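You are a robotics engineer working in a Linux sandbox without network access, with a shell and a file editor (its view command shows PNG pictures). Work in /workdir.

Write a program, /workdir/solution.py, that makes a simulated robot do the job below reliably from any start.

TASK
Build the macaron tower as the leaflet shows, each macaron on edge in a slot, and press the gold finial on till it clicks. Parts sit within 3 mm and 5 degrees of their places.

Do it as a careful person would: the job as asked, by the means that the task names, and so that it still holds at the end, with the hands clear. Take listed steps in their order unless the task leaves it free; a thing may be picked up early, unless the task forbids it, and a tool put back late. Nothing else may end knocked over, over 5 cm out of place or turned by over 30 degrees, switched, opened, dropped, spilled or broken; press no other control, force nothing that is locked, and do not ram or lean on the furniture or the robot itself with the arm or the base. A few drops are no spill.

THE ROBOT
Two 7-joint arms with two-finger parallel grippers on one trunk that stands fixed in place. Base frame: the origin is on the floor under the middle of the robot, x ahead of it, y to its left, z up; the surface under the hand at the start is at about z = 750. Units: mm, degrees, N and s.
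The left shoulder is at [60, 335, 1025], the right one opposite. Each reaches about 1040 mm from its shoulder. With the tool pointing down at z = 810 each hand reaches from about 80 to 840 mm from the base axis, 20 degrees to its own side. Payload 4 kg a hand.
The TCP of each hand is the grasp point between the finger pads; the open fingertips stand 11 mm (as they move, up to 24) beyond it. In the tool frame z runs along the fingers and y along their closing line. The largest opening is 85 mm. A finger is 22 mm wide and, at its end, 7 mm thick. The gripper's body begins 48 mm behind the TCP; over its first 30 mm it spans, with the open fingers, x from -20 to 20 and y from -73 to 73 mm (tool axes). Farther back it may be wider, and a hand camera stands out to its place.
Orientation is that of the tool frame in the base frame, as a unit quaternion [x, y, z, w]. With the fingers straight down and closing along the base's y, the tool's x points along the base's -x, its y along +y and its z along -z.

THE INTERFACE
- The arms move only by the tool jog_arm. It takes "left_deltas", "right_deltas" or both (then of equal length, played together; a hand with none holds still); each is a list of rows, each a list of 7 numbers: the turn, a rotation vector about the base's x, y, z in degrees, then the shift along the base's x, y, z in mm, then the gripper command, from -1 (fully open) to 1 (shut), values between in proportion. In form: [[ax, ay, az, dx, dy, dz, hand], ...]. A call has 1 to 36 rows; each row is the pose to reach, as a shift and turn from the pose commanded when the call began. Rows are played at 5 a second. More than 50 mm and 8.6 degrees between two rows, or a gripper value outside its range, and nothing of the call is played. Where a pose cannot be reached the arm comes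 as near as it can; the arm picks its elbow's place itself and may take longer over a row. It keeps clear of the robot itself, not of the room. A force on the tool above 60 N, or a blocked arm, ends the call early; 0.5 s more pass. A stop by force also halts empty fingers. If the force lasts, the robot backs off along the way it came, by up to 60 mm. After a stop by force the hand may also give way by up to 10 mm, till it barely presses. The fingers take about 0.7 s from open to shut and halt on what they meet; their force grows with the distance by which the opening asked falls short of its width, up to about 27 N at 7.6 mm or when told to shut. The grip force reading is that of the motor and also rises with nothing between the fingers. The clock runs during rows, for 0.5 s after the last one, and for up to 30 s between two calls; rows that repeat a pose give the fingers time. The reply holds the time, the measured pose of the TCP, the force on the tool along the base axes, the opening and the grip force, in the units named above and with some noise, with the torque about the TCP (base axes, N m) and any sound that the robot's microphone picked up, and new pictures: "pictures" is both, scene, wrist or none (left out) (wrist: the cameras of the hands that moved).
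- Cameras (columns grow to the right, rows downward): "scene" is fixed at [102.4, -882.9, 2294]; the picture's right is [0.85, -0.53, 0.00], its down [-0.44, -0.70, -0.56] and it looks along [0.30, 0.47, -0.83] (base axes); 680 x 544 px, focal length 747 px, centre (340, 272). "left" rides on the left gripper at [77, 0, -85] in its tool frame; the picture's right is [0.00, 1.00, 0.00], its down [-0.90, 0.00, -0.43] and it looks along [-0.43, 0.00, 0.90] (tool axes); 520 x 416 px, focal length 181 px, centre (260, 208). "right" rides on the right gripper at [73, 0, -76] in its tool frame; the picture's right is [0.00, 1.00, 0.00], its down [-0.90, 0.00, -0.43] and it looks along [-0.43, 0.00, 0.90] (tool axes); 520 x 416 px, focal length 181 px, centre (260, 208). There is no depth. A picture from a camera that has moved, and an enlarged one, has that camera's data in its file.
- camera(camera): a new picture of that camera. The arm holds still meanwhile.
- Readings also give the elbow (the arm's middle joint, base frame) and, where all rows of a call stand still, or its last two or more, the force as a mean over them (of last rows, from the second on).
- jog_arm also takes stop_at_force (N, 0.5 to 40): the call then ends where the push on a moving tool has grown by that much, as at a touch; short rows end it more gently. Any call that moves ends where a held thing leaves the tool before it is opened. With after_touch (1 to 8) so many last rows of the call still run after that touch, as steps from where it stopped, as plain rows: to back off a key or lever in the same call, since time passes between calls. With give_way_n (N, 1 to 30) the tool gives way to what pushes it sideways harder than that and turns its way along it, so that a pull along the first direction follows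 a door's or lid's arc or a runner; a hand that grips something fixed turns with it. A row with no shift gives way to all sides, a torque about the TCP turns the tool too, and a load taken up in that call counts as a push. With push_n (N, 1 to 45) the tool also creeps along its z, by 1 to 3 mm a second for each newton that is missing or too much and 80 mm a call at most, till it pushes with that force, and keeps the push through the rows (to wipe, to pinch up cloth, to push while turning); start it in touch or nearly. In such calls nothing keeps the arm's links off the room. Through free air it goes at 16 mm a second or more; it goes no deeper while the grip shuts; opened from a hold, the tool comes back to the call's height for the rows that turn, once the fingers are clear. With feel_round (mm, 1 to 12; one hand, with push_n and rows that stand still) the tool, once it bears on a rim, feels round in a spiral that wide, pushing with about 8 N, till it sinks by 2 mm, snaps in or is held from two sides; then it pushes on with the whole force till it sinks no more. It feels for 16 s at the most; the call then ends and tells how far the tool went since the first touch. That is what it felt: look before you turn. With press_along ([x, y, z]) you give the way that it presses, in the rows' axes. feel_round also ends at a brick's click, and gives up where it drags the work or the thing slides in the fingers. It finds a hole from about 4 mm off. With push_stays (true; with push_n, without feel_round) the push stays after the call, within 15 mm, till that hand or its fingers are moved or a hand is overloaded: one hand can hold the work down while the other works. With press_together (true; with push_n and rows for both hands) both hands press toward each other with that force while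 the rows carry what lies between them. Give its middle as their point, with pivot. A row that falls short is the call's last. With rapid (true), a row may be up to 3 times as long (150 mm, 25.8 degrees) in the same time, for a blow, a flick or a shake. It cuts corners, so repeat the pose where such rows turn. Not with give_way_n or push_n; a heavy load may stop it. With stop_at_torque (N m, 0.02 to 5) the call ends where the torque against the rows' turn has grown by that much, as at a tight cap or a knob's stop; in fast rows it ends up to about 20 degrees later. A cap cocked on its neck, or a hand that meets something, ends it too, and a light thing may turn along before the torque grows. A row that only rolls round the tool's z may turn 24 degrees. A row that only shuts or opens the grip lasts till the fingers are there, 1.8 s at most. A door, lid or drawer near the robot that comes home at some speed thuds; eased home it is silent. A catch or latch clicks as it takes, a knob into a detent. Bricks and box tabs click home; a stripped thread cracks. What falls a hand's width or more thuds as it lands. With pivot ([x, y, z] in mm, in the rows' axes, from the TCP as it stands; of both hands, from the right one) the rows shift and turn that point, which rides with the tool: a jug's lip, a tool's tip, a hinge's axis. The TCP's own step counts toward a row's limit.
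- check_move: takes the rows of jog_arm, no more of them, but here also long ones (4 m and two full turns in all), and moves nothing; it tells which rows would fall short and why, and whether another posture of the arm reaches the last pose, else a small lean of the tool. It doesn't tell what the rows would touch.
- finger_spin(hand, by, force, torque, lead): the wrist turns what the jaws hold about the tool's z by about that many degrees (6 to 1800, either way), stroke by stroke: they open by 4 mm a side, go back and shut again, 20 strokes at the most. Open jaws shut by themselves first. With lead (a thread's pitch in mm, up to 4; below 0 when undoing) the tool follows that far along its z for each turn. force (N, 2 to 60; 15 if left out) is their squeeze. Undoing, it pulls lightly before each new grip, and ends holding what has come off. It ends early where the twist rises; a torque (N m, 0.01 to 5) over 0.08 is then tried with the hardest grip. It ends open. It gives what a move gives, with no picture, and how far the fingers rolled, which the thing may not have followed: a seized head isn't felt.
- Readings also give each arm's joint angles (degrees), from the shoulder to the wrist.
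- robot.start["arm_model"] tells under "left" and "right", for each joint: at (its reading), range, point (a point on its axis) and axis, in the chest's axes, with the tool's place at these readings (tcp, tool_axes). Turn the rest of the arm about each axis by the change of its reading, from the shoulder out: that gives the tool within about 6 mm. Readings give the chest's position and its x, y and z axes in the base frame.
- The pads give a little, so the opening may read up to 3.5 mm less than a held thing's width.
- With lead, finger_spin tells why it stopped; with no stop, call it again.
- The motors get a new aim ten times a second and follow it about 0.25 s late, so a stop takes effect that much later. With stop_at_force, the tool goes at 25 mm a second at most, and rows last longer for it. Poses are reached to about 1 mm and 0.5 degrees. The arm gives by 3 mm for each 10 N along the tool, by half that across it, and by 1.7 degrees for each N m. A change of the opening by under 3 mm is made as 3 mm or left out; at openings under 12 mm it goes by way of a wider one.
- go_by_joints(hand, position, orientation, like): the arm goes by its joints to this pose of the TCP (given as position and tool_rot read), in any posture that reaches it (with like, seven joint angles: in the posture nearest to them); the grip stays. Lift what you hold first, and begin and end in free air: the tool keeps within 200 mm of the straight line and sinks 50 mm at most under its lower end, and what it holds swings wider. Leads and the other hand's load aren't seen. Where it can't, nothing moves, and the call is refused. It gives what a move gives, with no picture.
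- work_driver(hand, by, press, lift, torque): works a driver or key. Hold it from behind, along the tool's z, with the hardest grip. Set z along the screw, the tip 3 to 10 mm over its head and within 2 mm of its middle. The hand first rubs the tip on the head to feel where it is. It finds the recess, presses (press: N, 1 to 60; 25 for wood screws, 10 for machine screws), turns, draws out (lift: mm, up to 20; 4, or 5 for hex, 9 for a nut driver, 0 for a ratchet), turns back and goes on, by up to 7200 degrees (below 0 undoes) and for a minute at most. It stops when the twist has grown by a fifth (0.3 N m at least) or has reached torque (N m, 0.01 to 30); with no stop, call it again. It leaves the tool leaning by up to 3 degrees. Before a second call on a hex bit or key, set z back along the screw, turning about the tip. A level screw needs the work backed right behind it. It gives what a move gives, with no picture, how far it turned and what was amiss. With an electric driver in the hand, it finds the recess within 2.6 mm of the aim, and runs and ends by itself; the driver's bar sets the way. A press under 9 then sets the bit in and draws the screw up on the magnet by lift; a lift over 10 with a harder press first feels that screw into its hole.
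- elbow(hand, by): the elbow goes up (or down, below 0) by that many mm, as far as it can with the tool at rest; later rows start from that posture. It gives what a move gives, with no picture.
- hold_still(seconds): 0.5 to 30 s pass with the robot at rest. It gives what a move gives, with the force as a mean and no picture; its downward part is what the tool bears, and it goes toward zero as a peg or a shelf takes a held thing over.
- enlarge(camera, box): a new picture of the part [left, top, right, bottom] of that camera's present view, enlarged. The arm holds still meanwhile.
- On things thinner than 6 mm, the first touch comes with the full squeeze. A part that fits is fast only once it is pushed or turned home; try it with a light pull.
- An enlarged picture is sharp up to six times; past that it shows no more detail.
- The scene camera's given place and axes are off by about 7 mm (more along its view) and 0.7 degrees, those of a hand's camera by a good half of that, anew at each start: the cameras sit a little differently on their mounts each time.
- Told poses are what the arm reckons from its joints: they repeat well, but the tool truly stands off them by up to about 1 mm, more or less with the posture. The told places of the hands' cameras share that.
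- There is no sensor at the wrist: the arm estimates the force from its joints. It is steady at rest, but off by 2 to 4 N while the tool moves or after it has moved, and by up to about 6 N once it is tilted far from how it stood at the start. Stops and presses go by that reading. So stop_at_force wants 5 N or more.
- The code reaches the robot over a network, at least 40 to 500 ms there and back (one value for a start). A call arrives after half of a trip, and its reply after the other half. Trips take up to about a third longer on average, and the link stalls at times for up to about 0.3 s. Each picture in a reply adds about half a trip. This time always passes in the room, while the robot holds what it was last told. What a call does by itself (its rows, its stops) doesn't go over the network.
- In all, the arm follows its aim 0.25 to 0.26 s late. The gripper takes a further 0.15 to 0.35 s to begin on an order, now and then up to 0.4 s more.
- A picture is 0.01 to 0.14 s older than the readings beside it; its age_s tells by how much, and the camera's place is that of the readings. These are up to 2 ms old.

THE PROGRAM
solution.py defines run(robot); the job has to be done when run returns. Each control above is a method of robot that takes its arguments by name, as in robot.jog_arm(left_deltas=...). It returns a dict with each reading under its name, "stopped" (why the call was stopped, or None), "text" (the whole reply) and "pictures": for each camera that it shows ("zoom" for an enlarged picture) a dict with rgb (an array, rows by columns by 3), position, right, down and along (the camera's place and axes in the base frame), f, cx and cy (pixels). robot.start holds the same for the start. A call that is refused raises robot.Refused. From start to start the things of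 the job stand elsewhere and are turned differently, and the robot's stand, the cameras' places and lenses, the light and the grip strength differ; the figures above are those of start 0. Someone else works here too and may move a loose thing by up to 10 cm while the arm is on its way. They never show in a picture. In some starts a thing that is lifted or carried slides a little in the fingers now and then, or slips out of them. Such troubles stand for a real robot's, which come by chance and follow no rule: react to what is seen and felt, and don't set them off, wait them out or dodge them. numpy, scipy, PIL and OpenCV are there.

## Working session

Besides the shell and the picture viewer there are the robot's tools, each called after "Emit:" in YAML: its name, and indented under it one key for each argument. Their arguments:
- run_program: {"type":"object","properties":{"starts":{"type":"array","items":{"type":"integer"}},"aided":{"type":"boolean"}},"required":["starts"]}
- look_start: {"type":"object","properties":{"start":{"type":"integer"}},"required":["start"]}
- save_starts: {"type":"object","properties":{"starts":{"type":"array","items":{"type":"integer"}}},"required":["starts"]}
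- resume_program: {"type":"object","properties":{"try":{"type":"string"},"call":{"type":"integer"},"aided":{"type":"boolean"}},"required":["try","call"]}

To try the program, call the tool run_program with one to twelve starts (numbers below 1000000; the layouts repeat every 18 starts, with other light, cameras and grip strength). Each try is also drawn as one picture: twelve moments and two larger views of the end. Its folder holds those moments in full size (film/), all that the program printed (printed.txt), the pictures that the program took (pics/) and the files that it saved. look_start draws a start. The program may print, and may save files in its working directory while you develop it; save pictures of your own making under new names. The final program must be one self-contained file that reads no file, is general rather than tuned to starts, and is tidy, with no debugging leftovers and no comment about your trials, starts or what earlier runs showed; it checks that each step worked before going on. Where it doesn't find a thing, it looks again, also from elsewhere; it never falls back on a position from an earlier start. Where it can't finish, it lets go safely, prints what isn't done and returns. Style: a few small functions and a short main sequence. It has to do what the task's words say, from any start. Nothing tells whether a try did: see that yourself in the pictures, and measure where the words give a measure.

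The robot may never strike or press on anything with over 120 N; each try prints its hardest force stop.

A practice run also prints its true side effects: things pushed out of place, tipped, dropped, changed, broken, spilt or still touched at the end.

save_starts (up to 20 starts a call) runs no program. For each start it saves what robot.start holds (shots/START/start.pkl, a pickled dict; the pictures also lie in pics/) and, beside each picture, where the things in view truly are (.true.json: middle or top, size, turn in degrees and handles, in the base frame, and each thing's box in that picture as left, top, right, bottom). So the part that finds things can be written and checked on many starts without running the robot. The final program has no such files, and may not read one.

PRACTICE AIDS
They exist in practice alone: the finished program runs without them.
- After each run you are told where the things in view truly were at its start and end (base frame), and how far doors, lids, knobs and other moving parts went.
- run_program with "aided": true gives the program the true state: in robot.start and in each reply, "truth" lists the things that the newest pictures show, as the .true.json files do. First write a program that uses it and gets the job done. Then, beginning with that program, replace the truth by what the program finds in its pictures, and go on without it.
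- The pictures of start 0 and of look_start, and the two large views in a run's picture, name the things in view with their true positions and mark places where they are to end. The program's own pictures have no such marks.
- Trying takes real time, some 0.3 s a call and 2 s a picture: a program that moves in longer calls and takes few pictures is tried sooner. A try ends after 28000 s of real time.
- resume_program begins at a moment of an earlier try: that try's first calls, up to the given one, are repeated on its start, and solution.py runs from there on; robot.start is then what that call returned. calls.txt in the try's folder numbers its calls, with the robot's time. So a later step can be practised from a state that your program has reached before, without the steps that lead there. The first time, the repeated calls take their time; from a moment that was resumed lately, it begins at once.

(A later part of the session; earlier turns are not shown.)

```bash
cd /workdir && cat src/c_seeing.py src/d_arm.py
```

```text
# ---------------------------------------------------------------- seeing

# A fit's leeway along and about the axes: of the tool for a held part, else of the robot's base.
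AT_REST, TUMBLED = (10, 10, .1, .1, .1, 15), (10, 10, 15, 20, 20, 20)
JUST_SET, IN_HAND, BY_THE_PEG = (2, 2, 1, 3, 3, 4), (3, .3, 3, 1, 8, 1), (3, .3, 3, 3, 8, 10)


def ramp(value, low, high):
    return np.clip((value - low) / (high - low), 0, 1)


# How much a pixel looks like each thing, from its brightness and its red-blue and green-magenta tints (the table: 1, 0, 0).
LOOKS = {
    "purple": lambda light, warm, green: ramp(-green, .08, .28) * ramp(-warm, -.1, .05),
    "teal": lambda light, warm, green: ramp(-warm, .1, .4) * ramp(green, .05, .15),
    "white": lambda light, warm, green: ramp(warm * light, .04, .085) * ramp(-warm, -.36, -.22) * ramp(-abs(green), -.09, -.05),
    "gold": lambda light, warm, green: ramp(warm * np.sqrt(light), .1, .4) * ramp(green - .06 * warm, .015, .05),
    "wood": lambda light, warm, green: ramp(warm, .2, .4) * ramp(-abs(green - .03), -.11, -.05),
    "ring": lambda light, warm, green: ramp(warm, 0, .6),
    "wall": lambda light, warm, green: 4 * np.log(light),
}


class View:
    """A hand camera's picture. The mount's error and the table's colour are taken out; hidden bodies are masked."""

    def __init__(self, picture, eye, grey, hidden):
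        axes = Rotation.from_matrix(np.c_[picture["right"], picture["down"], picture["along"]]).as_matrix()
        self.pose = frame(axes, picture["position"]) @ eye
        self.focal, self.centre = picture["f"], np.array([picture["cx"], picture["cy"]])
        self.rgb = cv2.GaussianBlur(np.float32(picture["rgb"]), (0, 0), 1) / grey
        self.maps = {"clear": np.ones(self.rgb.shape[:2], np.float32)}
        for body in hidden:
            cv2.fillConvexPoly(self.maps["clear"], cv2.convexHull(np.int32(self.project(body))), 0)

    def depth(self, points):
        return np.maximum((points - self.pose[:3, 3]) @ self.pose[:3, 2], 5)

    def project(self, points):
        return self.centre + self.focal * (points - self.pose[:3, 3]) @ self.pose[:3, :2] / self.depth(points)[..., None]

    def behind(self, point, height):
        """Where the line of sight through a point comes to this height."""
        camera = self.pose[:3, 3]
        return camera + (point - camera) * (height - camera[2]) / (point[2] - camera[2])

    def sample(self, name, pixels):
        if name not in self.maps:
            red, green, blue = np.moveaxis(self.rgb, -1, 0)
            light = (red + green + blue) / 3 + .05
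            self.maps[name] = LOOKS[name](light, (red - blue) / light, (green - (red + blue) / 2) / light)
        return map_coordinates(self.maps[name], [pixels[..., 1] - .5, pixels[..., 0] - .5], order=1)


def silhouette(view, kind, pose):
    """Points and tangents along a part's outline as this view sees it, in the part's frame."""
    shadows = [np.float32(view.project(apply(pose, body))) for body in kind.solids]
    hulls = [cv2.convexHull(shadow, returnPoints=False)[:, 0] for shadow in shadows]
    found = []
    for body, shadow, hull in zip(kind.solids, shadows, hulls):
        loop = np.r_[hull, hull[0]]
        run = np.r_[0, np.cumsum(np.linalg.norm(np.diff(shadow[loop], axis=0), axis=1))]
        stops = np.arange(0, run[-1], 2 * view.focal / view.depth(pose[:3, 3]))
        points, ahead = (np.stack([np.interp(stops + d, run, c) for c in body[loop].T], 1) for d in (0, .1))
        for point, next_point, pixel in zip(points, ahead, view.project(apply(pose, points))):
            if all(s is shadow or cv2.pointPolygonTest(s[h], tuple(pixel), True) < -3 for s, h in zip(shadows, hulls)):
                found.append((point, unit(next_point - point)))
    return np.array(found).reshape(-1, 2, 3).transpose(1, 0, 2)


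def lines(view, kind, pose):
    """What shows where a part is: (look, pattern across the line, its half width, points, tangents) for each line."""
    if kind.slots:
        ring = circle(kind.ring, 0, 160)
        found = [("ring", "ridge", 2.6, ring, unit(np.cross(Z, ring)))]
        crests = np.vstack([np.linspace((-9, y, WALL), (9, y, WALL), 6) for y in (-16.3, 16.3)])
        filling = np.array([(-7, 0, 38.7), (0, 0, 40), (7, 0, 38.7)])
        for slot, held in zip(slot_frames(kind), kind.slots):
            *sign, points = (held.colour, "groove", 4, filling) if held else ("wall", "ridge", 1.6, crests)
            found.append((*sign, apply(slot, points), np.tile(slot[:3, 0], (len(points), 1))))
        return found
    found = [(kind.colour, "edge", .8, *silhouette(view, kind, pose))]
    if kind in MACARONS:
        filling = circle(20, 0, 72)
        facing = dot(unit(filling), unit(apply(inverse(pose), view.pose[:3, 3]) - filling)) > .35
        found.append((kind.colour, "groove", 4, filling[facing], unit(np.cross(Z, filling[facing]))))
    return found


def match(view, kind, pose, reach):
    """Searches across the part's lines. Gives their points, the pixels found, the normals (mm a pixel) and the hits."""
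    found, steps = [], np.linspace(-reach, reach, 41)
    for look, pattern, half, points, tangents in lines(view, kind, pose):
        pixels = view.project(apply(pose, points))
        normals = unit(view.project(apply(pose, points + tangents)) - pixels) @ [[0, -1], [1, 0]]
        scale = view.focal / view.depth(apply(pose, points))[:, None]
        def across(name, by):
            return view.sample(name, pixels[:, None] + ((steps + by) * scale)[..., None] * normals[:, None])
        before, middle, after = across(look, -half), across(look, 0), across(look, half)
        response = {"edge": before - after, "ridge": middle - np.maximum(before, after),
                    "groove": np.minimum(before, after) - middle}[pattern]
        best = np.argmax(response * (1 - .4 * (steps / reach) ** 2), 1)
        peak = response[np.arange(len(best)), best]
        weight = np.maximum(response - .5 * peak[:, None], 1e-9) * (abs(steps - steps[best, None]) < half + .3)
        pixels = pixels + (weight @ steps / weight.sum(1))[:, None] * scale * normals
        seen = across("clear", 0)[:, 10:31].min(1) > .5
        found.append([column[seen] for column in (points, pixels, normals / scale, peak > .12)])
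    return [np.concatenate(column) for column in zip(*found)]


def misses(view, pose, matched):
    """How far the lines' points lie off what was found, in mm."""
    points, pixels, normals, hits = matched
    return dot(view.project(apply(pose, points)) - pixels, normals)[hits]


def agreement(view, kind, pose):
    """The share of the part's lines that the picture bears out."""
    matched = match(view, kind, pose, 2)
    return np.sum(abs(misses(view, pose, matched)) < .8) / max(len(matched[0]), 30)


def solve(errors, guess, spreads, tolerance):
    """A robust Gauss-Newton step on parameters that are expected within these spreads of zero."""
    error = errors(guess)
    slopes = np.stack([(errors(guess + .01 * e) - error) / .01 for e in np.eye(len(guess))], 1)
    prior, step = 1 / np.square(spreads), np.zeros(len(guess))
    for _ in range(8):
        weighted = slopes.T / (1 + ((error + slopes @ step) / tolerance) ** 2)
        step = -np.linalg.solve(weighted @ slopes + np.diag(prior), weighted @ error + prior * guess)
    return guess + step


def fit(view, kind, pose, spreads, axes=np.eye(4)):
    """Fits a part near this pose; spreads is its leeway along and about the axes. Gives the pose and its agreement."""
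    def posed(by):
        return axes @ nudged(inverse(axes) @ pose @ shift(kind.grip * Z), by) @ shift(-kind.grip * Z)
    by = np.zeros(6)
    for reach in (9, 7, 5, 3, 2):
        matched = match(view, kind, posed(by), reach)
        by = solve(lambda b: misses(view, posed(b), matched), by, spreads, reach / 5)
    return posed(by), agreement(view, kind, posed(by))


def from_above(view, look, height, cell=2):
    """A look as a map of the level plane at this height, with the places of its cells."""
    places = np.stack(np.meshgrid(*[np.arange(*span, cell) for span in AREA], [height], indexing="ij"), -1)[:, :, 0]
    pixels = view.project(places)
    return np.float32(view.sample(look, pixels) * view.sample("clear", pixels)), places


def blobs(view, colour):
    """Places where something of this colour and about a macaron's size may be, the likeliest first."""
    chart, places = from_above(view, colour, TABLE + 28)
    chart = cv2.GaussianBlur(chart, (0, 0), 4.5) - cv2.GaussianBlur(chart, (0, 0), 14)
    peaks = (chart == maximum_filter(chart, 17)) & (chart > .2)
    return places[peaks][np.argsort(-chart[peaks])]


def find_racks(view):
    """The outlines of the wooden racks, or of as much of them as is in view."""
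    chart, places = from_above(view, "wood", TABLE + RACK)
    contours, _ = cv2.findContours(np.uint8(chart > .5), cv2.RETR_EXTERNAL, cv2.CHAIN_APPROX_SIMPLE)
    hulls = [cv2.convexHull(contour)[:, 0] for contour in contours]
    return [places[hull[:, 1], hull[:, 0]] for hull in hulls if cv2.contourArea(hull) > 1200]


def stands_out(view, part):
    """Whether the part is in full view and its colour ends at its outline."""
    outline = view.project(apply(part.pose, silhouette(view, part.kind, part.pose)[0]))
    inside, outside = (view.sample(part.kind.colour, outline + by * (outline - outline.mean(0))) for by in (-.4, .3))
    return view.sample("clear", outline).mean() > .9 and np.mean(inside - outside) > .4


def likeliest_ring(view, kind, height):
    chart, places = from_above(view, "ring", height)
    ridges = np.minimum(cv2.morphologyEx(chart, cv2.MORPH_TOPHAT, np.ones((5, 5))), .15)
    radii = 2 * np.hypot(*np.mgrid[-56:57, -56:57])
    pattern = np.exp(-((radii - kind.ring) / 3) ** 2) - .5 * np.exp(-((abs(radii - kind.ring) - 8) / 3) ** 2)
    votes = cv2.filter2D(ridges, -1, np.float32(pattern), borderType=cv2.BORDER_CONSTANT)
    return places[np.unravel_index(votes.argmax(), votes.shape)]


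def best_fit(view, guesses, spreads):
    """Fits each guessed part and gives the one that agrees best, with its share."""
    fits = [(guess.kind, *fit(view, guess.kind, guess.pose, spreads)) for guess in guesses]
    kind, pose, share = max(fits, key=lambda found: found[2])
    return Part(kind, pose), share


def in_full_view(view, part):
    return view.sample("clear", view.project(part.bodies()[0])).mean() > .9


def locate(view, guesses, leeway=AT_REST, aslant=False):
    """The best fit of a part at rest; or, where that is poor and aslant is set, of one that lies on top of something."""
    part, share = best_fit(view, guesses, leeway)
    if aslant and share < .6:
        tumbled, better = best_fit(view, guesses, TUMBLED)
        other_plate = tumbled.kind.slots and tumbled.pose[2, 2] > np.cos(np.radians(3))  # fits as well, at another height
        if better > max(share + .15, .6) and TABLE + 8 < tumbled.grip_point()[2] < TABLE + 220 \
                and in_full_view(view, tumbled) and not other_plate:
            return tumbled, better
    return part, share


# ---------------------------------------------------------------- the arms

def pointing(position, heading, lean=0):
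    """A tool pose that points down, then leans toward its camera, which lies toward the heading."""
    return shift(np.asarray(position, float)) @ turn(Z, heading) @ turn(Y, -np.asarray(lean)) @ turn(X, 180)


def seen_end_on(kind, ways):
    """Whether, at these tool poses in its frame, the camera looks too nearly along a gold part to tell its tilt."""
    return (kind.colour == "gold") & (abs(ways[..., 2, :3] @ unit(np.array([-77, 0, 100]))) > .9)


class Arm:
    def __init__(self, robot, side):
        self.robot, self.side = robot, side
        self.mirror = np.array([1, 1 if side == "left" else -1, 1])
        self.model, self.chest = robot.start["arm_model"][side], np.array(robot.start["chest position"])
        root, shoulder, _, elbow, _, wrist, _ = np.array(self.model["point"])
        self.shoulder = np.r_[root[:2], shoulder[2]] + self.chest
        self.links = np.linalg.norm([elbow - shoulder, wrist - elbow, self.model["tcp"] - wrist], axis=1)
        self.eye, self.grey = np.eye(4), None  # the camera's error on its mount, and the table's colour in it
        self.held = None  # a part, with its pose in the tool frame
        self.opening, self.clicked = 85, False
        self.read(robot.start)

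    def read(self, reply):
        self.pose = frame(Rotation.from_quat(reply[f"{self.side}_tool_rot"]).as_matrix(), reply[f"{self.side}_position"])
        self.gap, self.squeeze = reply[f"{self.side}_finger_gap"], reply[f"{self.side}_grip_force"]
        self.stopped = reply.get("stopped") or ""
        self.clicked |= any(sound in str(reply.get("heard")) for sound in ("click", "snap"))

    def wrist(self, poses):
        return poses[..., :3, 3] - self.links[2] * poses[..., :3, 2]

    def joints(self, poses):
        """The joint angles for these tool poses with the elbow straight up, away from the wall."""
        upper, fore, _ = self.links
        _, closing, tool = np.moveaxis(poses[..., :3, :3] * self.mirror[:, None] * self.mirror, -1, 0)
        span = (self.wrist(poses) - self.shoulder) * self.mirror
        reach, ahead = np.linalg.norm(span, axis=-1, keepdims=True), unit(span)
        cosine = np.clip((upper ** 2 + reach ** 2 - fore ** 2) / (2 * upper * reach), -.9999, .9999)
        hinge = unit(np.cross(Z, ahead))
        arm = cosine * ahead + np.sqrt(1 - cosine ** 2) * np.cross(ahead, hinge)
        forearm = unit(span - upper * arm)
        knuckle = unit(np.cross(forearm, tool))
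        return np.stack([twist(hinge, Y, Z), twist(Z, arm, hinge), 0 * reach[..., 0], twist(arm, forearm, hinge),
                         twist(hinge, knuckle, forearm), twist(forearm, tool, knuckle), twist(knuckle, -closing, tool)], -1)

    def pose_at(self, joints):
        pose = frame(np.transpose(self.model["tool_axes"]), self.model["tcp"])
        for point, axis, by in list(zip(self.model["point"], self.model["axis"], joints - self.model["at"]))[::-1]:
            pose = shift(point) @ turn(axis, by) @ shift(-np.array(point)) @ pose
        return shift(self.chest) @ pose

    def strain(self, poses):
        """How near these poses bring the arm to its limits: under 1 at ease, infinite beyond them."""
        used = abs(self.joints(poses) - [0, 45, 0, 80, 0, 64, 0]) / [70, 55, 1, 56, 140, 46, 160]
        inboard = self.wrist(poses) @ (Y * self.mirror) < (450 if self.side == "left" else 620)
        return np.where((used.max(-1) < 1) & inboard, np.sum(used ** 6, -1) + .1 * np.sum(used ** 2, -1), np.inf)

    def within_reach(self, pose):
        """The pose, drawn toward the shoulder if the arm would be stretched."""
        span = self.wrist(pose) - self.shoulder
        excess = np.hypot(*span[:2]) - np.sqrt(max((sum(self.links[:2]) - 28) ** 2 - span[2] ** 2, 0))
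        return shift(-max(excess, 0) * unit(span * [1, 1, 0])) @ pose

    def jog(self, pose, step=30, **options):
        """Goes straight to the pose; tells whether a touch that was asked for ended the move."""
        way = offset(self.pose, pose)
        count = int(min(34, 1 + max(np.linalg.norm(way[:3]) / step, np.linalg.norm(way[3:]) / 6)))
        rows = [[*way[3:] * share, *way[:3] * share, 1 - 2 * self.opening / 85] for share in [*np.arange(1, count + 1) / count, 1]]
        return self.order(self.robot.jog_arm, **{f"{self.side}_deltas": np.array(rows).tolist()}, **options)

    def order(self, control, **arguments):
        """Calls a control and watches over the held part; tells whether a touch that was asked for ended the call."""
        self.read(control(**arguments))
        slipped = "left the tool" in self.stopped
        if self.held and (slipped or self.squeeze < 1):
            self.check_grip()
        if self.stopped and (self.held if slipped else "stop_at_force" not in arguments):
            raise Trouble(self.stopped)
        return bool(self.stopped)

    def rise(self, height):
        if self.pose[2, 3] < height - 3:
            self.jog(self.within_reach(shift((height - self.pose[2, 3]) * Z) @ self.pose))

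    def swing(self, pose, splits=2):
        """Goes to the pose by the joints; where that is refused, in shorter stages."""
        joints = self.joints(pose)
        try:
            self.order(self.robot.go_by_joints, hand=self.side, position=pose[:3, 3].tolist(), like=joints.tolist(),
                       orientation=Rotation.from_matrix(pose[:3, :3]).as_quat().tolist())
        except self.robot.Refused:
            if splits:
                self.swing(self.pose_at((self.joints(self.pose) + joints) / 2), splits - 1)
                self.swing(pose, splits - 1)
            else:
                self.jog(pose)

    def travel(self, pose, height):
        """Goes to the pose from above, crossing the table no lower than this height."""
        over = self.within_reach(shift(max(height - pose[2, 3], 0) * Z) @ pose)
        self.rise(height)
        self.swing(over)
        if np.linalg.norm(offset(self.pose, pose)) > 3:
            self.jog(pose)

    def stay(self, rows, **options):
        self.order(self.robot.jog_arm, **{f"{self.side}_deltas": [[0] * 6 + [1 - 2 * self.opening / 85]] * rows}, **options)

    def fingers(self, opening):
        self.opening = opening
        self.stay(2)

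    def grip(self, kind, width):
        """Shuts on a part; tells whether it is between the fingers. The jaws would crush a macaron that is over
        a millimetre wider than asked, so they come at it again and again until they only just hold it."""
        if kind not in MACARONS:
            self.fingers(width - 9)
            return self.squeeze > 5 and abs(self.gap - width) < 4.5
        opening = width - .7
        for _ in range(14):
            self.fingers(opening + 3.5)
            self.fingers(opening)
            if 1.9 < self.squeeze < 8 and not self.stopped:
                return True
            opening += .35 if self.squeeze > 1.9 or self.stopped else -.35
        return False

    def check_grip(self):
        """Makes sure that the held part is still there, and measures how it sits in the fingers."""
        kind, pose, share = self.held.kind, self.pose @ self.held.pose, 0
        if not seen_end_on(kind, inverse(self.held.pose)):
            self.look()
            view = self.look_at(Part(kind, pose), masked=False)
            found, share = fit(view, kind, pose, BY_THE_PEG if kind.slots else IN_HAND, self.pose)
            slide = offset(pose @ shift(kind.grip * Z), found @ shift(kind.grip * Z))
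            if share > max(agreement(view, kind, pose) + .05, .4) and (kind is not COLUMN or np.linalg.norm(slide) > 3):
                self.held.pose = inverse(self.pose) @ found
        if self.squeeze < 1 and (share < .5 or kind not in MACARONS):
            self.held = None
            raise Trouble(f"the {kind.name} slipped out of the fingers")

    def view(self, picture, masked=True):
        hidden = [apply(self.pose, box(*sides)) for sides in hand_boxes(self.gap, self.gap)[:6]]
        hidden.append(apply(self.pose, box((-40, 24), (-45, 45), (-75, -45))))
        if self.held and masked:
            hidden += [apply(self.pose, body) for body in self.held.bodies()]
        return View(picture, self.eye, self.grey, hidden)

    def look(self):
        self.picture = self.robot.camera(camera=self.side)["pictures"][self.side]
        return self.view(self.picture)

    def look_at(self, part, masked=True):
        """An enlarged view of the place of a part; look() comes first."""
        wide, size = self.view(self.picture), np.array(self.picture["rgb"].shape[1::-1])
        pixels, margin = wide.project(np.vstack(part.bodies())), 20 * wide.focal / wide.depth(part.pose[:3, 3])
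        low, high = np.clip([pixels.min(0) - margin, pixels.max(0) + margin], 0, size)
        half = size / 2 * np.clip(max((high - low) / size), 1 / 6, .98)
        middle = np.clip((low + high) / 2, half, size - half)
        corners = [int(round(value)) for value in (*middle - half, *middle + half)]
        return self.view(self.robot.enlarge(camera=self.side, box=corners)["pictures"]["zoom"], masked)
```

```bash
cd /workdir && cat src/e_plan.py
```

```text
# ---------------------------------------------------------------- planning

SLACK, DEEPEST = 14, 10  # how much wider than a part the fingers open, and how far at most they reach past its grip point


class Relief:
    """The height of everything on the table, to the millimetre. The base comes first among the parts.
    The wall is taken to stand just left of them all, and the leaflet to lean away from just behind them."""
    CORNER = np.array([100, -900])

    def __init__(self, parts, racks, rack_slots):
        self.heights = np.full((1200, 1800), TABLE, np.float32)
        bodies = [body for part in parts for body in part.bodies()]
        behind, left = self.cells(np.array([bodies[0][:, 0].max(), max(np.vstack(bodies)[:, 1].max() + 20, 515)]))
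        for slot in rack_slots + [part.pose @ slot for part in parts for slot in slot_frames(part.kind)]:
            bodies += [apply(slot, box(*sides)) for sides in SLOT_WALLS]
        layers = [(top, body[body[:, 2] > top - 5.1]) for body in bodies + racks
                  for top in np.arange(body[:, 2].max(), body[:, 2].min() - .1, -5)]
        for top, points in sorted(layers, key=lambda layer: layer[0]):
            cv2.fillConvexPoly(self.heights, cv2.convexHull(self.cells(points)[:, ::-1].copy()), top)
        self.heights = cv2.dilate(self.heights, cv2.getStructuringElement(cv2.MORPH_ELLIPSE, (5, 5)))
        rows = np.arange(len(self.heights), dtype=np.float32)[:, None]
        foot = np.maximum(maximum_filter(np.max(rows * (self.heights > TABLE), 0), 200), behind) + 20
        self.heights = np.maximum(self.heights, TABLE + 1.7 * (rows - foot))
        self.heights[:, left:] = 2000

    def cells(self, points):
        return np.int32(np.clip(np.rint(points[..., :2] - self.CORNER), 0, np.array(self.heights.shape) - 1))

    def headroom(self, poses, width):
        """How far the hand, opening from this width, could sink from each pose before it touches something."""
        boxes = zip(hand_boxes(width + 10, width + SLACK), [4, 4, 8, 8, 16, 16, 22, 18, 36])
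        hand = np.vstack([box(*sides, spacing) for sides, spacing in boxes])
        points = hand @ np.swapaxes(poses[..., :3, :3], -1, -2) + poses[..., None, :3, 3]
        return np.min(points[..., 2] - self.heights[tuple(np.moveaxis(self.cells(points), -1, 0))], -1)

    def free_spot(self, radius):
        """The clear spot nearest to where both hands work with ease."""
        spots = box((400, 700), (-420, 420), (TABLE, TABLE), 10)
        room = cv2.distanceTransform(np.uint8(self.heights < TABLE + 1), cv2.DIST_L2, 3)[tuple(self.cells(spots).T)]
        return spots[np.argmin(np.linalg.norm(spots[:, :2] - [450, 0], axis=1) + 20 * np.maximum(radius - room, 0))]


@dataclass
class Plan:
    cost: float
    arm: Arm = None
    part: Part = None
    grasp: np.ndarray = None  # the tool in the part's frame
    width: float = 0
    seat: int = 0


def grasps(part):
    """Ways to take a part, the better sort first: tool poses in its frame, with the fingertips at its axis, and the width."""
    kind, spins = part.kind, turn(Z, np.arange(0, 360, 5))
    across = (spins[::2, None] @ turn(Y, np.arange(0, 360, 5))).reshape(-1, 4, 4), kind.grip, kind.width
    endwise = np.r_[spins @ turn(X, 90), spins @ turn(X, -90)], 0 if kind in MACARONS else kind.length / 2, kind.length
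    for turns, middle, width in [endwise, across] if kind in MACARONS else [across] if kind.slots else [across, endwise]:
        rise = (part.pose @ turns)[:, 2]
        usable = (abs(rise[:, 1]) < min(abs(rise[:, 1]).min() + .06, .6)) & (rise[:, 2] < -.45)
        yield shift(middle * Z) @ turns[usable] @ shift(-finger_tip(width) * Z), width


def effort(arm, tools):
    """The strain of working at these poses and of backing away from them, plus a dislike for leaning."""
    lean = np.degrees(np.arccos(np.clip(-tools[..., 2, 2], -1, 1)))
    steepest = np.where(tools[..., 2, 3] > TABLE + 90, 42, 65)  # a hand that leans far judges the tower's pegs badly
    return arm.strain(tools) + .3 * arm.strain(shift(60 * Z) @ tools) + np.where(lean < steepest, (lean / 65) ** 2, np.inf)


def depth_left(relief, tools, width):
    """How much farther along its axis the open hand could go."""
    return (relief.headroom(tools, width) - 1.5) / np.maximum(-tools[..., 2, 2], .5)


def plan_move(arm, part, goals, relief):
    """The best grasp with which this arm can take the part and put it into one of the goal poses."""
    least = -2 if part.kind in MACARONS else 5.5
    for rank, (ways, width) in enumerate(grasps(part)):
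        costs = effort(arm, part.pose @ ways) + 6 * rank + 2 * seen_end_on(part.kind, ways)
        ways, costs = ways[np.isfinite(costs)], costs[np.isfinite(costs)]
        depths = np.minimum(depth_left(relief, part.pose @ ways, width), DEEPEST)
        ways, costs, depths = ways[depths > least], costs[depths > least], depths[depths > least]
        costs = costs[:, None] + effort(arm, goals @ ways[:, None]) + .15 * (DEEPEST - depths[:, None])
        order = np.argsort(costs, axis=None)[:min(np.isfinite(costs).sum(), 3000)]
        for first in range(0, len(order), 250):
            way, goal = np.unravel_index(order[first:first + 250], costs.shape)
            depth = np.minimum(depths[way], depth_left(relief, shift(part.kind.drop * Z) @ goals[goal] @ ways[way], width))
            total = np.where(depth > least, costs[way, goal] + .15 * (depths[way] - depth), np.inf)
            best = total.argmin()
            if np.isfinite(total[best]):
                return Plan(total[best], arm, part, ways[way[best]] @ shift(depth[best] * Z), width)
    return Plan(np.inf)


def plan_delivery(arm, goals, relief):
    """The index of the goal pose that this arm best gives the part it holds, or None."""
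    tools = goals @ inverse(arm.held.pose)
    costs = effort(arm, tools)
    shortfall = np.maximum(-relief.headroom(tools, arm.gap), 0)
    costs = np.where(shortfall < arm.held.kind.drop + 2, costs + .5 * shortfall, np.inf)
    return costs.argmin() if np.isfinite(costs.min()) else None
```

```bash
cd /workdir && cat src/f_job.py
```

```text
# ---------------------------------------------------------------- finding the parts

LOOKOUTS = [(540, 100, -90), (540, 370, -90), (600, -20, 0), (640, 330, 0), (430, 200, -140)]  # x, y outward, heading
CALIBRATION = [(-100, 15, 12, (45, 0, 160)), (100, 15, 12, (45, 0, 160)), (0, 30, 0, (20, 0, 160)),
               (0, 5, 0, (45, 90, 190)), (0, 5, 0, (45, -90, 190)), (0, 5, 0, (35, 0, 95))]  # heading, tilt, lean, base in the tool frame


class Job:
    """What is known of the table."""

    def __init__(self, robot):
        self.arms = [Arm(robot, "left"), Arm(robot, "right")]
        self.refusal = robot.Refused
        self.tower, self.loose, self.racks = [], [], []
        self.taken = []  # the parts as they stood when they were picked up
        self.finished = False

    def top_plate(self):
        return [part for part in self.tower if part.kind.slots][-1]

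    def part_in(self, seat):
        """The part of the tower that sits in this seat of the top plate, or None."""
        place = (self.top_plate().pose @ seat)[:3, 3]
        return next((part for part in self.tower if np.linalg.norm(part.pose[:3, 3] - place) < 9), None)

    def to_do(self):
        """The kinds of the parts that the tower still lacks, in the leaflet's order."""
        kinds = list(LEAFLET)
        for part in self.tower:
            kinds.remove(part.kind)
        return kinds

    def relief(self):
        racked = [part.pose for part in self.loose + self.taken if part.kind in MACARONS
                  and abs(part.pose[2, 2]) < .1 and abs(part.pose[2, 3] - TABLE - RACK - SEAT) < 3]
        slots = [shift(pose[:3, 3] - (SEAT - 2) * Z) @ turn(Z, twist(Y, pose[:3, 2], Z)) for pose in racked]
        return Relief(self.tower + self.loose, self.racks, slots)

    def safe_height(self):
        return max([TABLE + 70] + [part.bodies()[-1][:, 2].max() for part in self.tower]) + 115

    def missing(self, kind):
        return self.to_do().count(kind) > sum(part.kind is kind for part in self.loose)

    def park(self, arm):
        pose = pointing(arm.mirror * [370, 370, TABLE + 330], 0)
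        if np.linalg.norm(offset(arm.pose, pose)) > 10:
            arm.travel(pose, self.safe_height())

    def go(self, arm, pose):
        self.park(next(other for other in self.arms if other is not arm))
        arm.travel(arm.within_reach(pose), self.safe_height())


def find_plate(arm, wide, kind, height, leeway=1, headings=None, aslant=False):
    spot = likeliest_ring(wide, kind, height)
    guesses = [Part(kind, shift(spot) @ turn(Z, heading)) for heading in headings or range(0, 360 // len(kind.slots), 10)]
    part, share = locate(arm.look_at(guesses[0]), guesses, (10, 10, leeway, .1, .1, 15), aslant)
    return part if share > .55 else None


def floor_under(job, kind, view, point):
    """How high above the table a part stands that shows at this point: on a plate of the tower, in a rack, or not at all."""
    for plate in [part for part in job.tower if part.kind.slots][::-1]:
        if np.linalg.norm(view.behind(point, plate.pose[2, 3] + 15)[:2] - plate.pose[:2, 3]) < plate.kind.ring - 5:
            return plate.pose[2, 3] - TABLE
    in_rack = any(cv2.pointPolygonTest(np.float32(outline[:, :2]), tuple(point[:2]), True) > -15 for outline in job.racks)
    return RACK if in_rack and kind in MACARONS else 0


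def identify(job, arm, wide, colour, point, aslant):
    """The part that shows as a blob of this colour at this point, or None."""
    guesses = []
    for kind in {kind for kind in LEAFLET if kind.colour == colour}:
        for tilt, height in kind.stances:
            height += floor_under(job, kind, wide, point)
            for heading in range(0, 180 if kind in MACARONS else 360, 45) if tilt else [0]:
                guesses.append(Part(kind, resting(kind, (tilt, height), wide.behind(point, TABLE + height), heading)))
    view = arm.look_at(guesses[0])
    part, share = locate(view, guesses, AT_REST, aslant)
    return part if share > .5 and stands_out(view, part) else None


def take_stock(job, arm, aslant):
    """Adds what the arm's camera shows to the loose parts."""
    def known():
        return np.array([part.grip_point() for part in job.tower + job.loose])
    wide = arm.look()
    job.racks += find_racks(wide)
    for kind in (LARGE, SMALL):
        part = job.missing(kind) and find_plate(arm, wide, kind, TABLE + kind.stances[0][1] - kind.grip, aslant=aslant)
        if part:
            job.loose.append(part)
    for colour in ("purple", "teal", "white", "gold"):
        for point in blobs(wide, colour)[:10]:
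            apart = np.linalg.norm(wide.project(known()) - wide.project(point), axis=1) * wide.depth(known()) / wide.focal
            if apart.min() > 20 and any(job.missing(kind) for kind in LEAFLET if kind.colour == colour):
                part = identify(job, arm, wide, colour, point, aslant)
                if part and job.missing(part.kind) and np.linalg.norm(known() - part.grip_point(), axis=1).min() > 22:
                    job.loose.append(part)


def survey(job):
    """Finds the loose parts afresh. If the first lookouts don't show them all, it searches from more, and for tumbled ones too."""
    job.loose, job.racks = [], []
    for lookouts, aslant in (LOOKOUTS[:2], False), (LOOKOUTS, True):
        for arm in job.arms:
            for x, y, heading in lookouts:
                if not aslant or any(job.missing(kind) for kind in LEAFLET):
                    job.go(arm, pointing(arm.mirror * [x, y, TABLE + 320], heading * arm.mirror[1]))
                    take_stock(job, arm, aslant)


def look_closer(job, part):
    """Corrects the pose of a loose part from as near as the hand can safely come."""
    point = part.grip_point()
    arm = job.arms[int(point[1] < 0)]
    pose = arm.within_reach(pointing(point + [-45, 0, 100], 0))
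    job.go(arm, shift(max(30 - job.relief().headroom(pose, arm.gap), 0) * Z) @ pose)
    found = identify(job, arm, arm.look(), part.kind.colour, point, aslant=True)
    if found:
        part.kind, part.pose = found.kind, found.pose


def find_base(job, arm):
    """Takes the table's colour as grey, then finds the base, with its x at the slot that faces the robot."""
    for x, y, heading in LOOKOUTS:
        job.go(arm, pointing(arm.mirror * [x, y - 60, TABLE + 320], heading * arm.mirror[1]))
        arm.grey = np.ones(3, np.float32)
        wide = arm.look()
        pixels = wide.project(box((400, 850), (-400, 400), (TABLE, TABLE), 10))
        columns, rows = np.int32(pixels[wide.sample("clear", pixels) > .5]).T
        arm.grey = np.median(wide.rgb[rows, columns], 0)
        base = find_plate(arm, arm.view(arm.picture), BASE, TABLE + BASE.stances[0][1] - BASE.grip, 20)
        if base:
            return Part(BASE, min(base.pose @ look_alikes(BASE), key=lambda pose: pose[0, 0]))
    raise Trouble("the base is not to be seen")


def calibrate(job, arm):
    """Works out how the camera sits on the hand by looking at the base from several sides. Gives the base."""
    base, sights = find_base(job, arm), []
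    middle = resting(BASE, BASE.stances[0], base.pose[:3, 3], 0)[:3, 3]
    bearing = twist(X, (middle - arm.shoulder) * [1, 1, 0], Z)
    for heading, tilt, lean, seen_at in CALIBRATION:
        attitude = turn(Z, bearing) @ turn(Y, -tilt) @ pointing([0, 0, 0], heading * arm.mirror[1], lean)
        job.go(arm, shift(middle) @ attitude @ shift(-np.array(seen_at)))
        found = find_plate(arm, arm.look(), BASE, middle[2], 20)
        if not found or np.linalg.norm(found.pose[:2, 3] - base.pose[:2, 3]) > 30:
            raise Trouble("the base is no longer where it was")
        view = arm.look_at(found)
        matched = match(view, BASE, found.pose, 2)
        sights.append((view, view.pose, shift(middle) @ turn(Z, twist(X, found.pose[:3, 0], Z)), [column[matched[0][:, 2] == 0] for column in matched]))

    def errors(by):
        for view, mount, _, _ in sights:
            view.pose = mount @ nudged(np.eye(4), by[:6])
        return np.concatenate([misses(view, shift(by[6:]) @ pose, matched) for view, _, pose, matched in sights])
    by = np.zeros(9)
    for tolerance in (10, 3, 1):
        by = solve(errors, by, (20, 20, 20, 3, 3, 3, 30, 30, .01), tolerance)
    if np.mean(abs(errors(by)) < 1.5) < .8:
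        raise Trouble("the views of the base don't agree")
    arm.eye = arm.eye @ nudged(np.eye(4), by[:6])
    arm.look()
    pose = frame(base.pose[:3, :3], middle + by[6:])
    return Part(BASE, fit(arm.look_at(Part(BASE, pose)), BASE, pose, (1, 1, .1, .1, .1, 5))[0])


def seats_for(job, kind):
    """Where parts of this kind belong, in the frame of the top plate. The tiers' first slots line up with the base's."""
    top = job.top_plate()
    if kind in MACARONS:
        return slot_frames(top.kind) @ shift(SEAT * Z) @ turn(X, 90)
    if kind.slots:
        return [shift(STOREY * Z) @ turn(Z, twist(top.pose[:3, 0], job.tower[0].pose[:3, 0], Z))]
    return [shift(HUB * Z)]


def free_seats(job, kind):
    return [seat for seat in seats_for(job, kind) if not job.part_in(seat)]


def check_seat(job, arm, kind, seat):
    """Adds a part to the tower if the arm's last picture shows it well set in this seat; tells whether it does."""
    goal = job.top_plate().pose @ seat
    pose, share = fit(arm.look_at(Part(kind, goal)), kind, goal, JUST_SET)
    upright = dot(pose[:3, 2], goal[:3, 2]) > np.cos(np.radians(13 if kind.colour == "gold" else 6))  # gloss blurs an outline
    well_set = share > .48 and upright and np.linalg.norm((pose - goal)[:3, 3]) < 5
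    if well_set:
        job.tower.append(Part(kind, goal @ turn(Z, twist(goal[:3, 0], pose[:3, 0], Z) if kind.slots else 0)))
    return well_set


def review_tower(job):
    """Looks whether the next part has come to sit in its seat after all, and whether a macaron has left one."""
    middle = job.top_plate().pose[:3, 3]
    arm = job.arms[int(middle[1] < 0)]
    job.go(arm, pointing([*middle[:2], middle[2] + 220], 0))
    arm.look()
    for kind in job.to_do()[:1]:
        for seat in free_seats(job, kind):
            check_seat(job, arm, kind, seat)
    check_tower(job, arm)
    for seat in seats_for(job, PURPLE):
        part = job.part_in(seat)
        if part:
            job.tower.remove(part)
            check_seat(job, arm, part.kind, seat)


def check_tower(job, arm):
    """Measures the top plate anew and lets the rest of the tower follow it; tells whether it was where expected."""
    top, wide = job.top_plate(), arm.look()
    laden = replace(top.kind, slots=[part and part.kind for part in map(job.part_in, seats_for(job, PURPLE))])
    pose, share = fit(arm.look_at(top), laden, top.pose, (3, 3, .3, .1, .1, 2))
    if share < .42:
        heading = twist(X, top.pose[:3, 0], Z)
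        found = find_plate(arm, wide, laden, top.pose[2, 3], headings=[heading + by for by in range(-32, 33, 8)])
        if not found:
            raise Trouble("the tower is not where it was")
        pose = found.pose
    moved, slid = pose @ inverse(top.pose), shift((pose - top.pose)[:3, 3])
    for level, part in enumerate(job.tower):
        part.pose = (moved if share < .42 or level >= job.tower.index(top) else slid) @ part.pose
    return share >= .42


# ---------------------------------------------------------------- moving the parts

ASIDES = np.r_[[[0, 0, 0]], circle(2, 0, 4), circle(3.3, 0, 8)[1::2]]  # where to try when a part does not go in


def table_poses(job, kind, stance):
    """Poses at a free spot from which a part is easily taken again."""
    spot = job.relief().free_spot(70 + kind.ring / 2)
    return np.vstack([resting(kind, stance, spot, heading) @ look_alikes(kind)[::1 if kind.slots else 2] for heading in range(120, 241, 20)])


def choose(job, kind, seats):
    """Shares the parts out among the seats and plans the easiest move; failing that, a move to a better spot."""
    relief, parts = job.relief(), [part for part in job.loose if part.kind is kind]
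    in_the_way = [part for part in parts if np.linalg.norm((part.pose - job.tower[0].pose)[:2, 3]) < BASE.ring]
    parts = in_the_way or parts
    def best(part, goals):
        return min((plan_move(arm, part, goals, relief) for arm in job.arms), key=lambda plan: plan.cost)
    plans = [[best(part, job.top_plate().pose @ seat @ look_alikes(kind)) for seat in seats] for part in parts]
    costs = np.reshape([[min(plan.cost, 1e3) for plan in row] for row in plans], (len(parts), len(seats)))
    for row, seat in sorted(zip(*linear_sum_assignment(costs)), key=lambda pair: costs[pair]):
        if np.isfinite(plans[row][seat].cost):
            plans[row][seat].seat = seat
            return plans[row][seat]
    for stance in kind.stances:
        for part in parts:
            plan = best(part, table_poses(job, kind, stance))
            if np.isfinite(plan.cost):
                return plan
    raise Trouble(f"no {kind.name} is in sight and within reach")


def lower(arm, tool, force=8):
    """Feels its way down to a tool pose; gives how far above it the hand was stopped."""
    if not arm.jog(shift(17 * Z) @ tool, stop_at_force=9):
        arm.jog(tool, step=2, stop_at_force=force)
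    return arm.pose[2, 3] - tool[2, 3]


def pick(job, plan):
    arm, kind = plan.arm, plan.part.kind
    job.go(arm, shift(20 * Z) @ plan.part.pose @ plan.grasp @ shift((-110 if kind.slots else -55) * Z))
    arm.fingers(plan.width + SLACK)
    arm.look()
    part, share = locate(arm.look_at(plan.part), [plan.part], aslant=True)
    if share < .5:
        raise Trouble(f"the {kind.name} is not where it was")
    tool = part.pose @ plan.grasp
    arm.jog(shift(40 * Z) @ tool)
    if lower(arm, tool) > 2.5:
        raise Trouble(f"the fingers met something on the way to the {kind.name}")
    if not arm.grip(kind, plan.width):
        arm.fingers(plan.width + SLACK)
        raise Trouble(f"the fingers missed the {kind.name}")
    job.loose.remove(plan.part)
    job.taken.append(part)
    arm.held = Part(kind, inverse(arm.pose) @ part.pose)
    arm.jog(shift(45 * Z) @ arm.pose, step=12)
    arm.check_grip()


def let_go(arm):
    arm.held = None
    arm.fingers(arm.gap + SLACK - 2)
    arm.jog(shift(45 * Z) @ arm.pose, step=12)


def put_on_table(job, arm):
    """Sets the held part down at a free spot: in a stance that suits it, or else as it hangs in the fingers."""
    kind, relief = arm.held.kind, job.relief()
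    for stance in kind.stances:
        goals = table_poses(job, kind, stance)
        index = plan_delivery(arm, goals, relief)
        if index is not None:
            goal = goals[index]
            break
    else:
        hanging = Part(kind, pointing(goals[0, :3, 3], 0) @ arm.held.pose)
        goal = shift((TABLE - np.vstack(hanging.bodies())[:, 2].min()) * Z) @ hanging.pose
    job.go(arm, shift(60 * Z) @ goal @ inverse(arm.held.pose))
    arm.check_grip()
    lower(arm, goal @ inverse(arm.held.pose))
    let_go(arm)
    job.loose.append(Part(kind, goal))


def tower_outlook(job, tool, kind):
    """A pose, turned like this one, from which the camera sees the top plate past a held part."""
    pose = frame(tool[:3, :3], job.top_plate().pose[:3, 3]) @ shift([-125, 0, -180] if kind.slots else [-45, 0, -150])
    return shift(max(tool[2, 3] + 50 - pose[2, 3], 0) * Z) @ pose


def press_home(job):
    """Presses the finial down with the shut fingertips until it clicks."""
    top = apply(job.top_plate().pose, (HUB + FINIAL.grip + FINIAL.width / 2) * Z)
    tools = [pointing(top, heading, lean) @ shift([min(lean, 9), 0, -finger_tip(0)])
             for heading in range(-90, 91, 15) for lean in (0, 10, 20, 30, 40)]
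    arm, tool = min(((arm, tool) for arm in job.arms for tool in tools), key=lambda pair: effort(*pair))
    job.go(arm, shift(35 * Z) @ tool)
    arm.fingers(0)
    if abs(lower(arm, shift(-8 * Z) @ tool) - 9) > 6:
        raise Trouble("the finial is not where it was")
    for force in (18, 26, 34, 42):
        if not any(arm.clicked for arm in job.arms):
            arm.stay(8, push_n=force, press_along=[0, 0, -1])
    arm.jog(shift(45 * Z) @ arm.pose)
    if not any(arm.clicked for arm in job.arms):
        raise Trouble("the finial did not click")
    job.finished = True


def put_on_tower(job, arm, seat):
    """Sets the held part into a seat; tells whether the arm could do so the way it holds the part."""
    kind = arm.held.kind
    index = plan_delivery(arm, job.top_plate().pose @ seat @ look_alikes(kind), job.relief())
    if index is None:
        return False
    def tool():
        return job.top_plate().pose @ seat @ look_alikes(kind)[index] @ inverse(arm.held.pose)
    job.go(arm, tower_outlook(job, tool(), kind))
    if not check_tower(job, arm):
        return put_on_tower(job, arm, seat)
    arm.check_grip()
    arm.jog(arm.within_reach(shift((50 if kind in MACARONS else 28) * Z) @ tool()))
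    for aside in ASIDES:
        arm.jog(shift(28 * Z) @ tool())
        arm.check_grip()
        spare = np.clip(1.5 - job.relief().headroom(tool(), arm.gap), 1, kind.drop + 2) if kind.drop else -.5
        if lower(arm, shift(aside + spare * Z) @ tool(), 8 if kind in MACARONS else 14) < 3:
            outlook = tower_outlook(job, arm.pose, PURPLE)
            let_go(arm)
            arm.jog(arm.within_reach(shift(30 * Z) @ outlook))
            arm.look()
            if not check_seat(job, arm, kind, seat) or kind in MACARONS and not check_tower(job, arm):
                raise Trouble(f"the {kind.name} is not in its place")
            return True
        arm.jog(shift(20 * Z) @ arm.pose)
    return False


def add_part(job, kind):
    """Fills a free seat with a part of this kind, if need be by way of the table and a new grip."""
    seats = free_seats(job, kind)
    for _ in range(4):
        plan = choose(job, kind, seats)
        pick(job, plan)
        if put_on_tower(job, plan.arm, seats[plan.seat]):
            return
        put_on_table(job, plan.arm)
    raise Trouble(f"the {kind.name} does not go in")


def next_step(job):
    last = job.tower[-1]
    tries = sum(part.kind is last.kind for part in job.taken)
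    if last.kind.slots and abs(twist(job.tower[0].pose[:3, 0], last.pose[:3, 0], Z)) > 1.5 + tries:
        job.loose.append(job.tower.pop())  # a tier that sits askew is set once more
    if job.to_do():
        add_part(job, job.to_do()[0])
    else:
        press_home(job)


def empty_hands(job):
    for arm in job.arms:
        if arm.held:
            put_on_table(job, arm)
        elif arm.squeeze > 1 and arm.opening:
            let_go(arm)


def start_afresh(job):
    """Puts down what the hands hold and looks at everything again."""
    empty_hands(job)
    review_tower(job)
    survey(job)
    for part in job.loose:
        if part.kind in job.to_do()[:1] and not part.kind.slots:
            look_closer(job, part)


def persist(job, step, *arguments):
    """Does a step, and after a mishap does it over."""
    for attempt in range(7):
        try:
            if attempt and step is next_step:
                start_afresh(job)
            return step(job, *arguments)
        except (Trouble, job.refusal) as trouble:
            print(f"Trying again: {trouble}.")
            reason = trouble
    raise Trouble(reason)


def run(robot):
    job = Job(robot)
    try:
        for arm in job.arms:
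            job.tower = [persist(job, calibrate, arm)]
        persist(job, survey)
        while not job.finished:
            persist(job, next_step)
        print("The tower is built.")
    except Trouble as trouble:
        left = [f"set the {kind.name}" for kind in job.to_do()] + ["press the finial home"]
        print(f"Stopped: {trouble}. Not done: {', '.join(left)}.")
    try:
        persist(job, empty_hands)
        for arm in job.arms:
            persist(job, Job.park, arm)
    except Trouble as trouble:
        print(f"The hands are not clear: {trouble}.")
```

```bash
cd /workdir && cat dev/drop.py dev/hooks.py dev/dr.sh dev/lg; ls runs | tail -5; ls runs/034* | head -30
```

```text
# ======== induced drops (practice only) ========
_D={'rng':None,'n':0,'skew':set()}
_swing=Arm.swing
def _swing2(self,pose,splits=2):
    if _D['rng'] is None: _D['rng']=np.random.default_rng(int(abs(self.robot.start['left_position'][0]*10)))
    if self.held and splits==2 and self.held.kind not in MACARONS and _D['n']<3 and _D['rng'].random()<.45:
        _D['n']+=1
        f=_D['rng'].choice([0,.3,.5,.7,.85,1.]); q=self.joints(self.pose)*(1-f)+self.joints(pose)*f
        if f: _swing(self,self.pose_at(q),1)
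        _log('DROP',self.held.kind.name,f,self.pose[:3,3]); held,o=self.held,self.opening; self.held=None
        self.fingers(self.gap+5); self.fingers(o); self.held=held
        self.stay(1)
    _swing(self,pose,splits)
Arm.swing=_swing2
_lower3=lower
def lower(arm,tool,*a):
    if arm.held and arm.held.kind is SMALL and a and SMALL not in _D['skew']:
        _D['skew'].add(SMALL); c=(tool@arm.held.pose)[:3,3]; tool=shift(c)@turn(Z,5)@shift(-c)@tool; _log('DROP skew')
    return _lower3(arm,tool,*a)


# ======== practice hooks ========
import sys as _sys, time as _time, pickle as _pickle, traceback as _tb, os as _os
np.set_printoptions(suppress=True,precision=1,linewidth=220)
_S={'n':0,'t':0,'truth':[],'robot':None,'fits':[],'pic':None}
def _log(*a):
    with open('log.txt','a') as f: print(f"{_S['t']:.0f}s #{_S['n']}",*a,file=f)
def _true(kind,p):
    T=[t for t in _S['truth'] if kind.name in t['name']]
    return min(T,key=lambda t:np.linalg.norm(np.array(t['centre'])-p)) if T else None
def _mid(kind,pose):
    z={'base':9.4,'large tier':14.4,'small tier':14.4,'column':26.5,'finial':29}.get(kind.name,0); return apply(pose,z*Z)
def _cmp(kind,pose):
    p=_mid(kind,pose); t=_true(kind,p); ax=pose[:3,2]
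    s=f"{kind.name} {p} tilt {np.degrees(np.arccos(min(1,ax[2]))):.1f} az {np.degrees(np.arctan2(ax[1],ax[0])):.0f}"+(f" yaw {np.degrees(np.arctan2(pose[1,0],pose[0,0])):.1f}" if kind.slots else '')
    if t:
        s+=f" | err {p-t['centre']} tyaw {t['yaw']} ttilt {t['tilt']}"
        if kind.slots: m=360/len(kind.slots); s+=f" dyaw {(np.degrees(np.arctan2(pose[1,0],pose[0,0]))-t['yaw']+90+m/2)%m-m/2:.1f}"
    return s
class _Robot:
    def __init__(s,r): s._r=r; s.start=r.start; s.Refused=r.Refused
    def __getattr__(s,name):
        def call(**k):
            _S['n']+=1
            try: r=getattr(s._r,name)(**k)
            except s.Refused as e: _log('REFUSED',name,e,{a:np.round(b) for a,b in k.items() if a in('position','like')}); raise
            _S['t']=r.get('t',_S['t'])
            if name in('camera','enlarge'):
                if name=='camera': _S['truth']=list(r.get('truth',[]))
                else: _S['truth']=_S['truth']+list(r.get('truth',[]))
            else:
                side=k.get('hand') or ('left' if 'left_deltas' in k else 'right')
                extra={a:v for a,v in r.items() if not a.startswith(('left','right','chest')) and a not in('t','text','truth','pictures','stopped')}
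                _log('   ',name[:3],side[0],np.array(r[side+'_position']),'F',r[side+'_wrist_force'],'gap',r[side+'_finger_gap'],r[side+'_grip_force'],'q',np.round(r[side+'_joint angles']).astype(int),'elb',int(r[side+'_elbow'][1]),k.get('stop_at_force',''),r['stopped'] or '',extra or '',[l for l in r['text'].split('\n') if any(w in l for w in('click','thud','sound','crack'))] or '')
            return r
        return call
_view=Arm.view
def _view2(self,picture,masked=True):
    v=_view(self,picture,masked); v.src=dict(picture={k:x for k,x in picture.items() if k!='rgb'},eye=self.eye,grey=self.grey,tool=self.pose,gap=self.gap,side=self.side,n=_S['n'],held=self.held and (self.held.kind.name,self.held.pose),masked=masked); return v
Arm.view=_view2
_look=Arm.look
def _look2(self):
    v=_look(self); _S['fits'].append(dict(who='wide',caller=_sys._getframe(1).f_code.co_name,truth=list(_S['truth']),**v.src)); return v
Arm.look=_look2
_fit=fit
def fit(view,kind,pose,spreads,axes=np.eye(4)):
    out=_fit(view,kind,pose,spreads,axes); who=_sys._getframe(1).f_code.co_name
    if who not in('best_fit','<listcomp>'):
        d=offset(inverse(axes)@pose@shift(kind.grip*Z),inverse(axes)@out[0]@shift(kind.grip*Z))
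        _log('FIT',who,f'{out[1]:.2f}',len(match(view,kind,out[0],2)[0]),'d',d,_cmp(kind,out[0]))
        _S['fits'].append(dict(who=who,kind=kind.name,guess=pose,pose=out[0],share=out[1],spreads=spreads,axes=axes,true=_true(kind,_mid(kind,out[0])),**view.src))
    return out
_best_fit=best_fit
def best_fit(view,guesses,spreads):
    part,share=_best_fit(view,guesses,spreads); _log('SEE',f'{share:.2f}',len(match(view,part.kind,part.pose,2)[0]),_cmp(part.kind,part.pose))
    _S['fits'].append(dict(who='see',kind=part.kind.name,guess=guesses[0].pose,pose=part.pose,share=share,spreads=spreads,axes=np.eye(4),true=_true(part.kind,_mid(part.kind,part.pose)),**view.src)); return part,share
def _wrap(name,show):
    f=globals()[name]
    def g(*a,**k):
        t=_time.process_time(); r=f(*a,**k); _log(name.upper(),show(r,*a),f'cpu {_time.process_time()-t:.1f}'); return r
    globals()[name]=g
def _tool(T): return f"lean {np.degrees(np.arccos(min(1,-T[2,2]))):.0f} camz {T[2,0]:.2f} head {np.degrees(np.arctan2(T[1,0],T[0,0])):.0f}"
_wrap('choose',lambda p,job,kind,seats:f"{kind.name} {p.arm.side} cost {p.cost:.2f} seat {p.seat} at {p.part.grip_point()} {_tool(p.part.pose@p.grasp)} width {p.width} depth {finger_tip(p.width)-(inverse(p.grasp)@np.r_[0,0,kind.grip,1])[2]:.1f}")
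_wrap('plan_delivery',lambda i,arm,goals,relief:None if i is None else _tool(goals[i]@inverse(arm.held.pose)))
_wrap('calibrate',lambda b,job,arm:f"{offset(np.eye(4),arm.eye)} {_cmp(BASE,b.pose)}")
_wrap('survey',lambda r,job:f"missing {[k.name for k in set(LEAFLET) if job.missing(k)]}")
_wrap('lower',lambda r,arm,tool,*a:f"short {r:.1f} off {offset(tool,arm.pose)}")
_solve=solve
def solve(errors,guess,spreads,tol):
    r=_solve(errors,guess,spreads,tol)
    if len(guess)==9 and tol==1: e=abs(errors(r)); _log('CALFIT',np.mean(e<1.5).round(2),np.mean(e<.5).round(2),len(e))
    return r
_init=Trouble.__init__
def _tinit(self,*a): _log('TROUBLE',*a); _init(self,*a)
Trouble.__init__=_tinit
_run=run
def run(robot):
    r=_Robot(robot)
    try: _run(r)
    except Exception: _log(_tb.format_exc()); _b.print('CRASH',_tb.format_exc()[-120:])
    finally: _pickle.dump(_S['fits'],open('fits.pkl','wb'))
import builtins as _b
def print(*a,**k):
    if 'file' in k: return _b.print(*a,**k)
    _log('PRINT',*a)
    if not str(a[0]).startswith('Trying'): _b.print(str(a[0])[:50])
for d in /workdir/runs/$1_start*; do echo "== ${d##*start}"; grep -E "DROP|TROUBLE|SURVEY" $d/log.txt | sed -E 's/^[0-9]+s //; s/ macaron//g; s/ cpu.*//; s/TROUBLE //; s/SURVEY missing/miss/; s/ out of the fingers//; s/ is in sight and within reach//; s/the fingers //; s/ on the way to the//; s/\.[0-9]([] ])/\1/g; s/ +/ /g' | grep -v "miss \[\]" | grep -v slipped | awk '{k=$2$3$4; if(k!=p && k!=pp) print; pp=p; p=k}' | tr '\n' ';' | cut -c1-500; echo; done
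#!/bin/bash
# lg run from to [m]
awk -v a=$2 -v b=$3 '{n=substr($2,2)+0} n>=a && n<=b' /workdir/runs/$1/log.txt | grep -v ' SEE ' | if [ -z "$4" ]; then grep -v '#[0-9]*     '; else cat; fi | sed -E 's/^[0-9]+s //; s/ +/ /g; s/ cpu [0-9.]+//; s/ q \[[^]]*\] elb -?[0-9]+//; s/ macaron//' | cut -c1-${W:-170}
034_start41
034_start44
034_start46
034_start48
034_start51
runs/034_start36:
calls.txt
film
film.png
fits.pkl
log.txt
pics
printed.txt
solution.py

runs/034_start37:
calls.txt
film
film.png
fits.pkl
log.txt
pics
printed.txt
solution.py

runs/034_start39:
calls.txt
film
film.png
fits.pkl
log.txt
pics
printed.txt
solution.py
```

```bash
cd /workdir && bash dev/dr.sh 034 2>&1 | cut -c1-220 | head -150
```

```text
== 36
#580 DROP skew;#599 DROP small tier 0 [ 638 -16 1015];#732 the white is not in its place;#1091 miss ['white'];#1592 no white;

== 37
#623 DROP column 0 [ 410 -443 982];#713 the column is not where it was;#792 miss ['column'];#792 no column;

== 39
#547 DROP small tier 0 [ 571 -172 1019];#642 miss ['small tier'];#642 no small tier;

== 41
#316 DROP column 0 [ 725 -180 935];#444 DROP large tier 1 [555 138 952];#853 DROP skew;

== 44
#331 missed the large tier;#603 DROP skew;#763 DROP finial 0 [ 511 21 1048];#887 the finial is not where it was;#894 the tower is not where it was;

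== 46
#34 the base is no longer where it was;#406 DROP large tier 0 [750 204 955];#573 the large tier is not where it was;

== 48
#335 DROP column 0 [656 133 935];#464 DROP large tier 0.85 [572 95 959];#537 the large tier is not where it was;

== 51
#34 the base is no longer where it was;#350 DROP column 0 [ 670 -218 935. ];#475 DROP large tier 0 [608 67 956];#1038 DROP skew;
```

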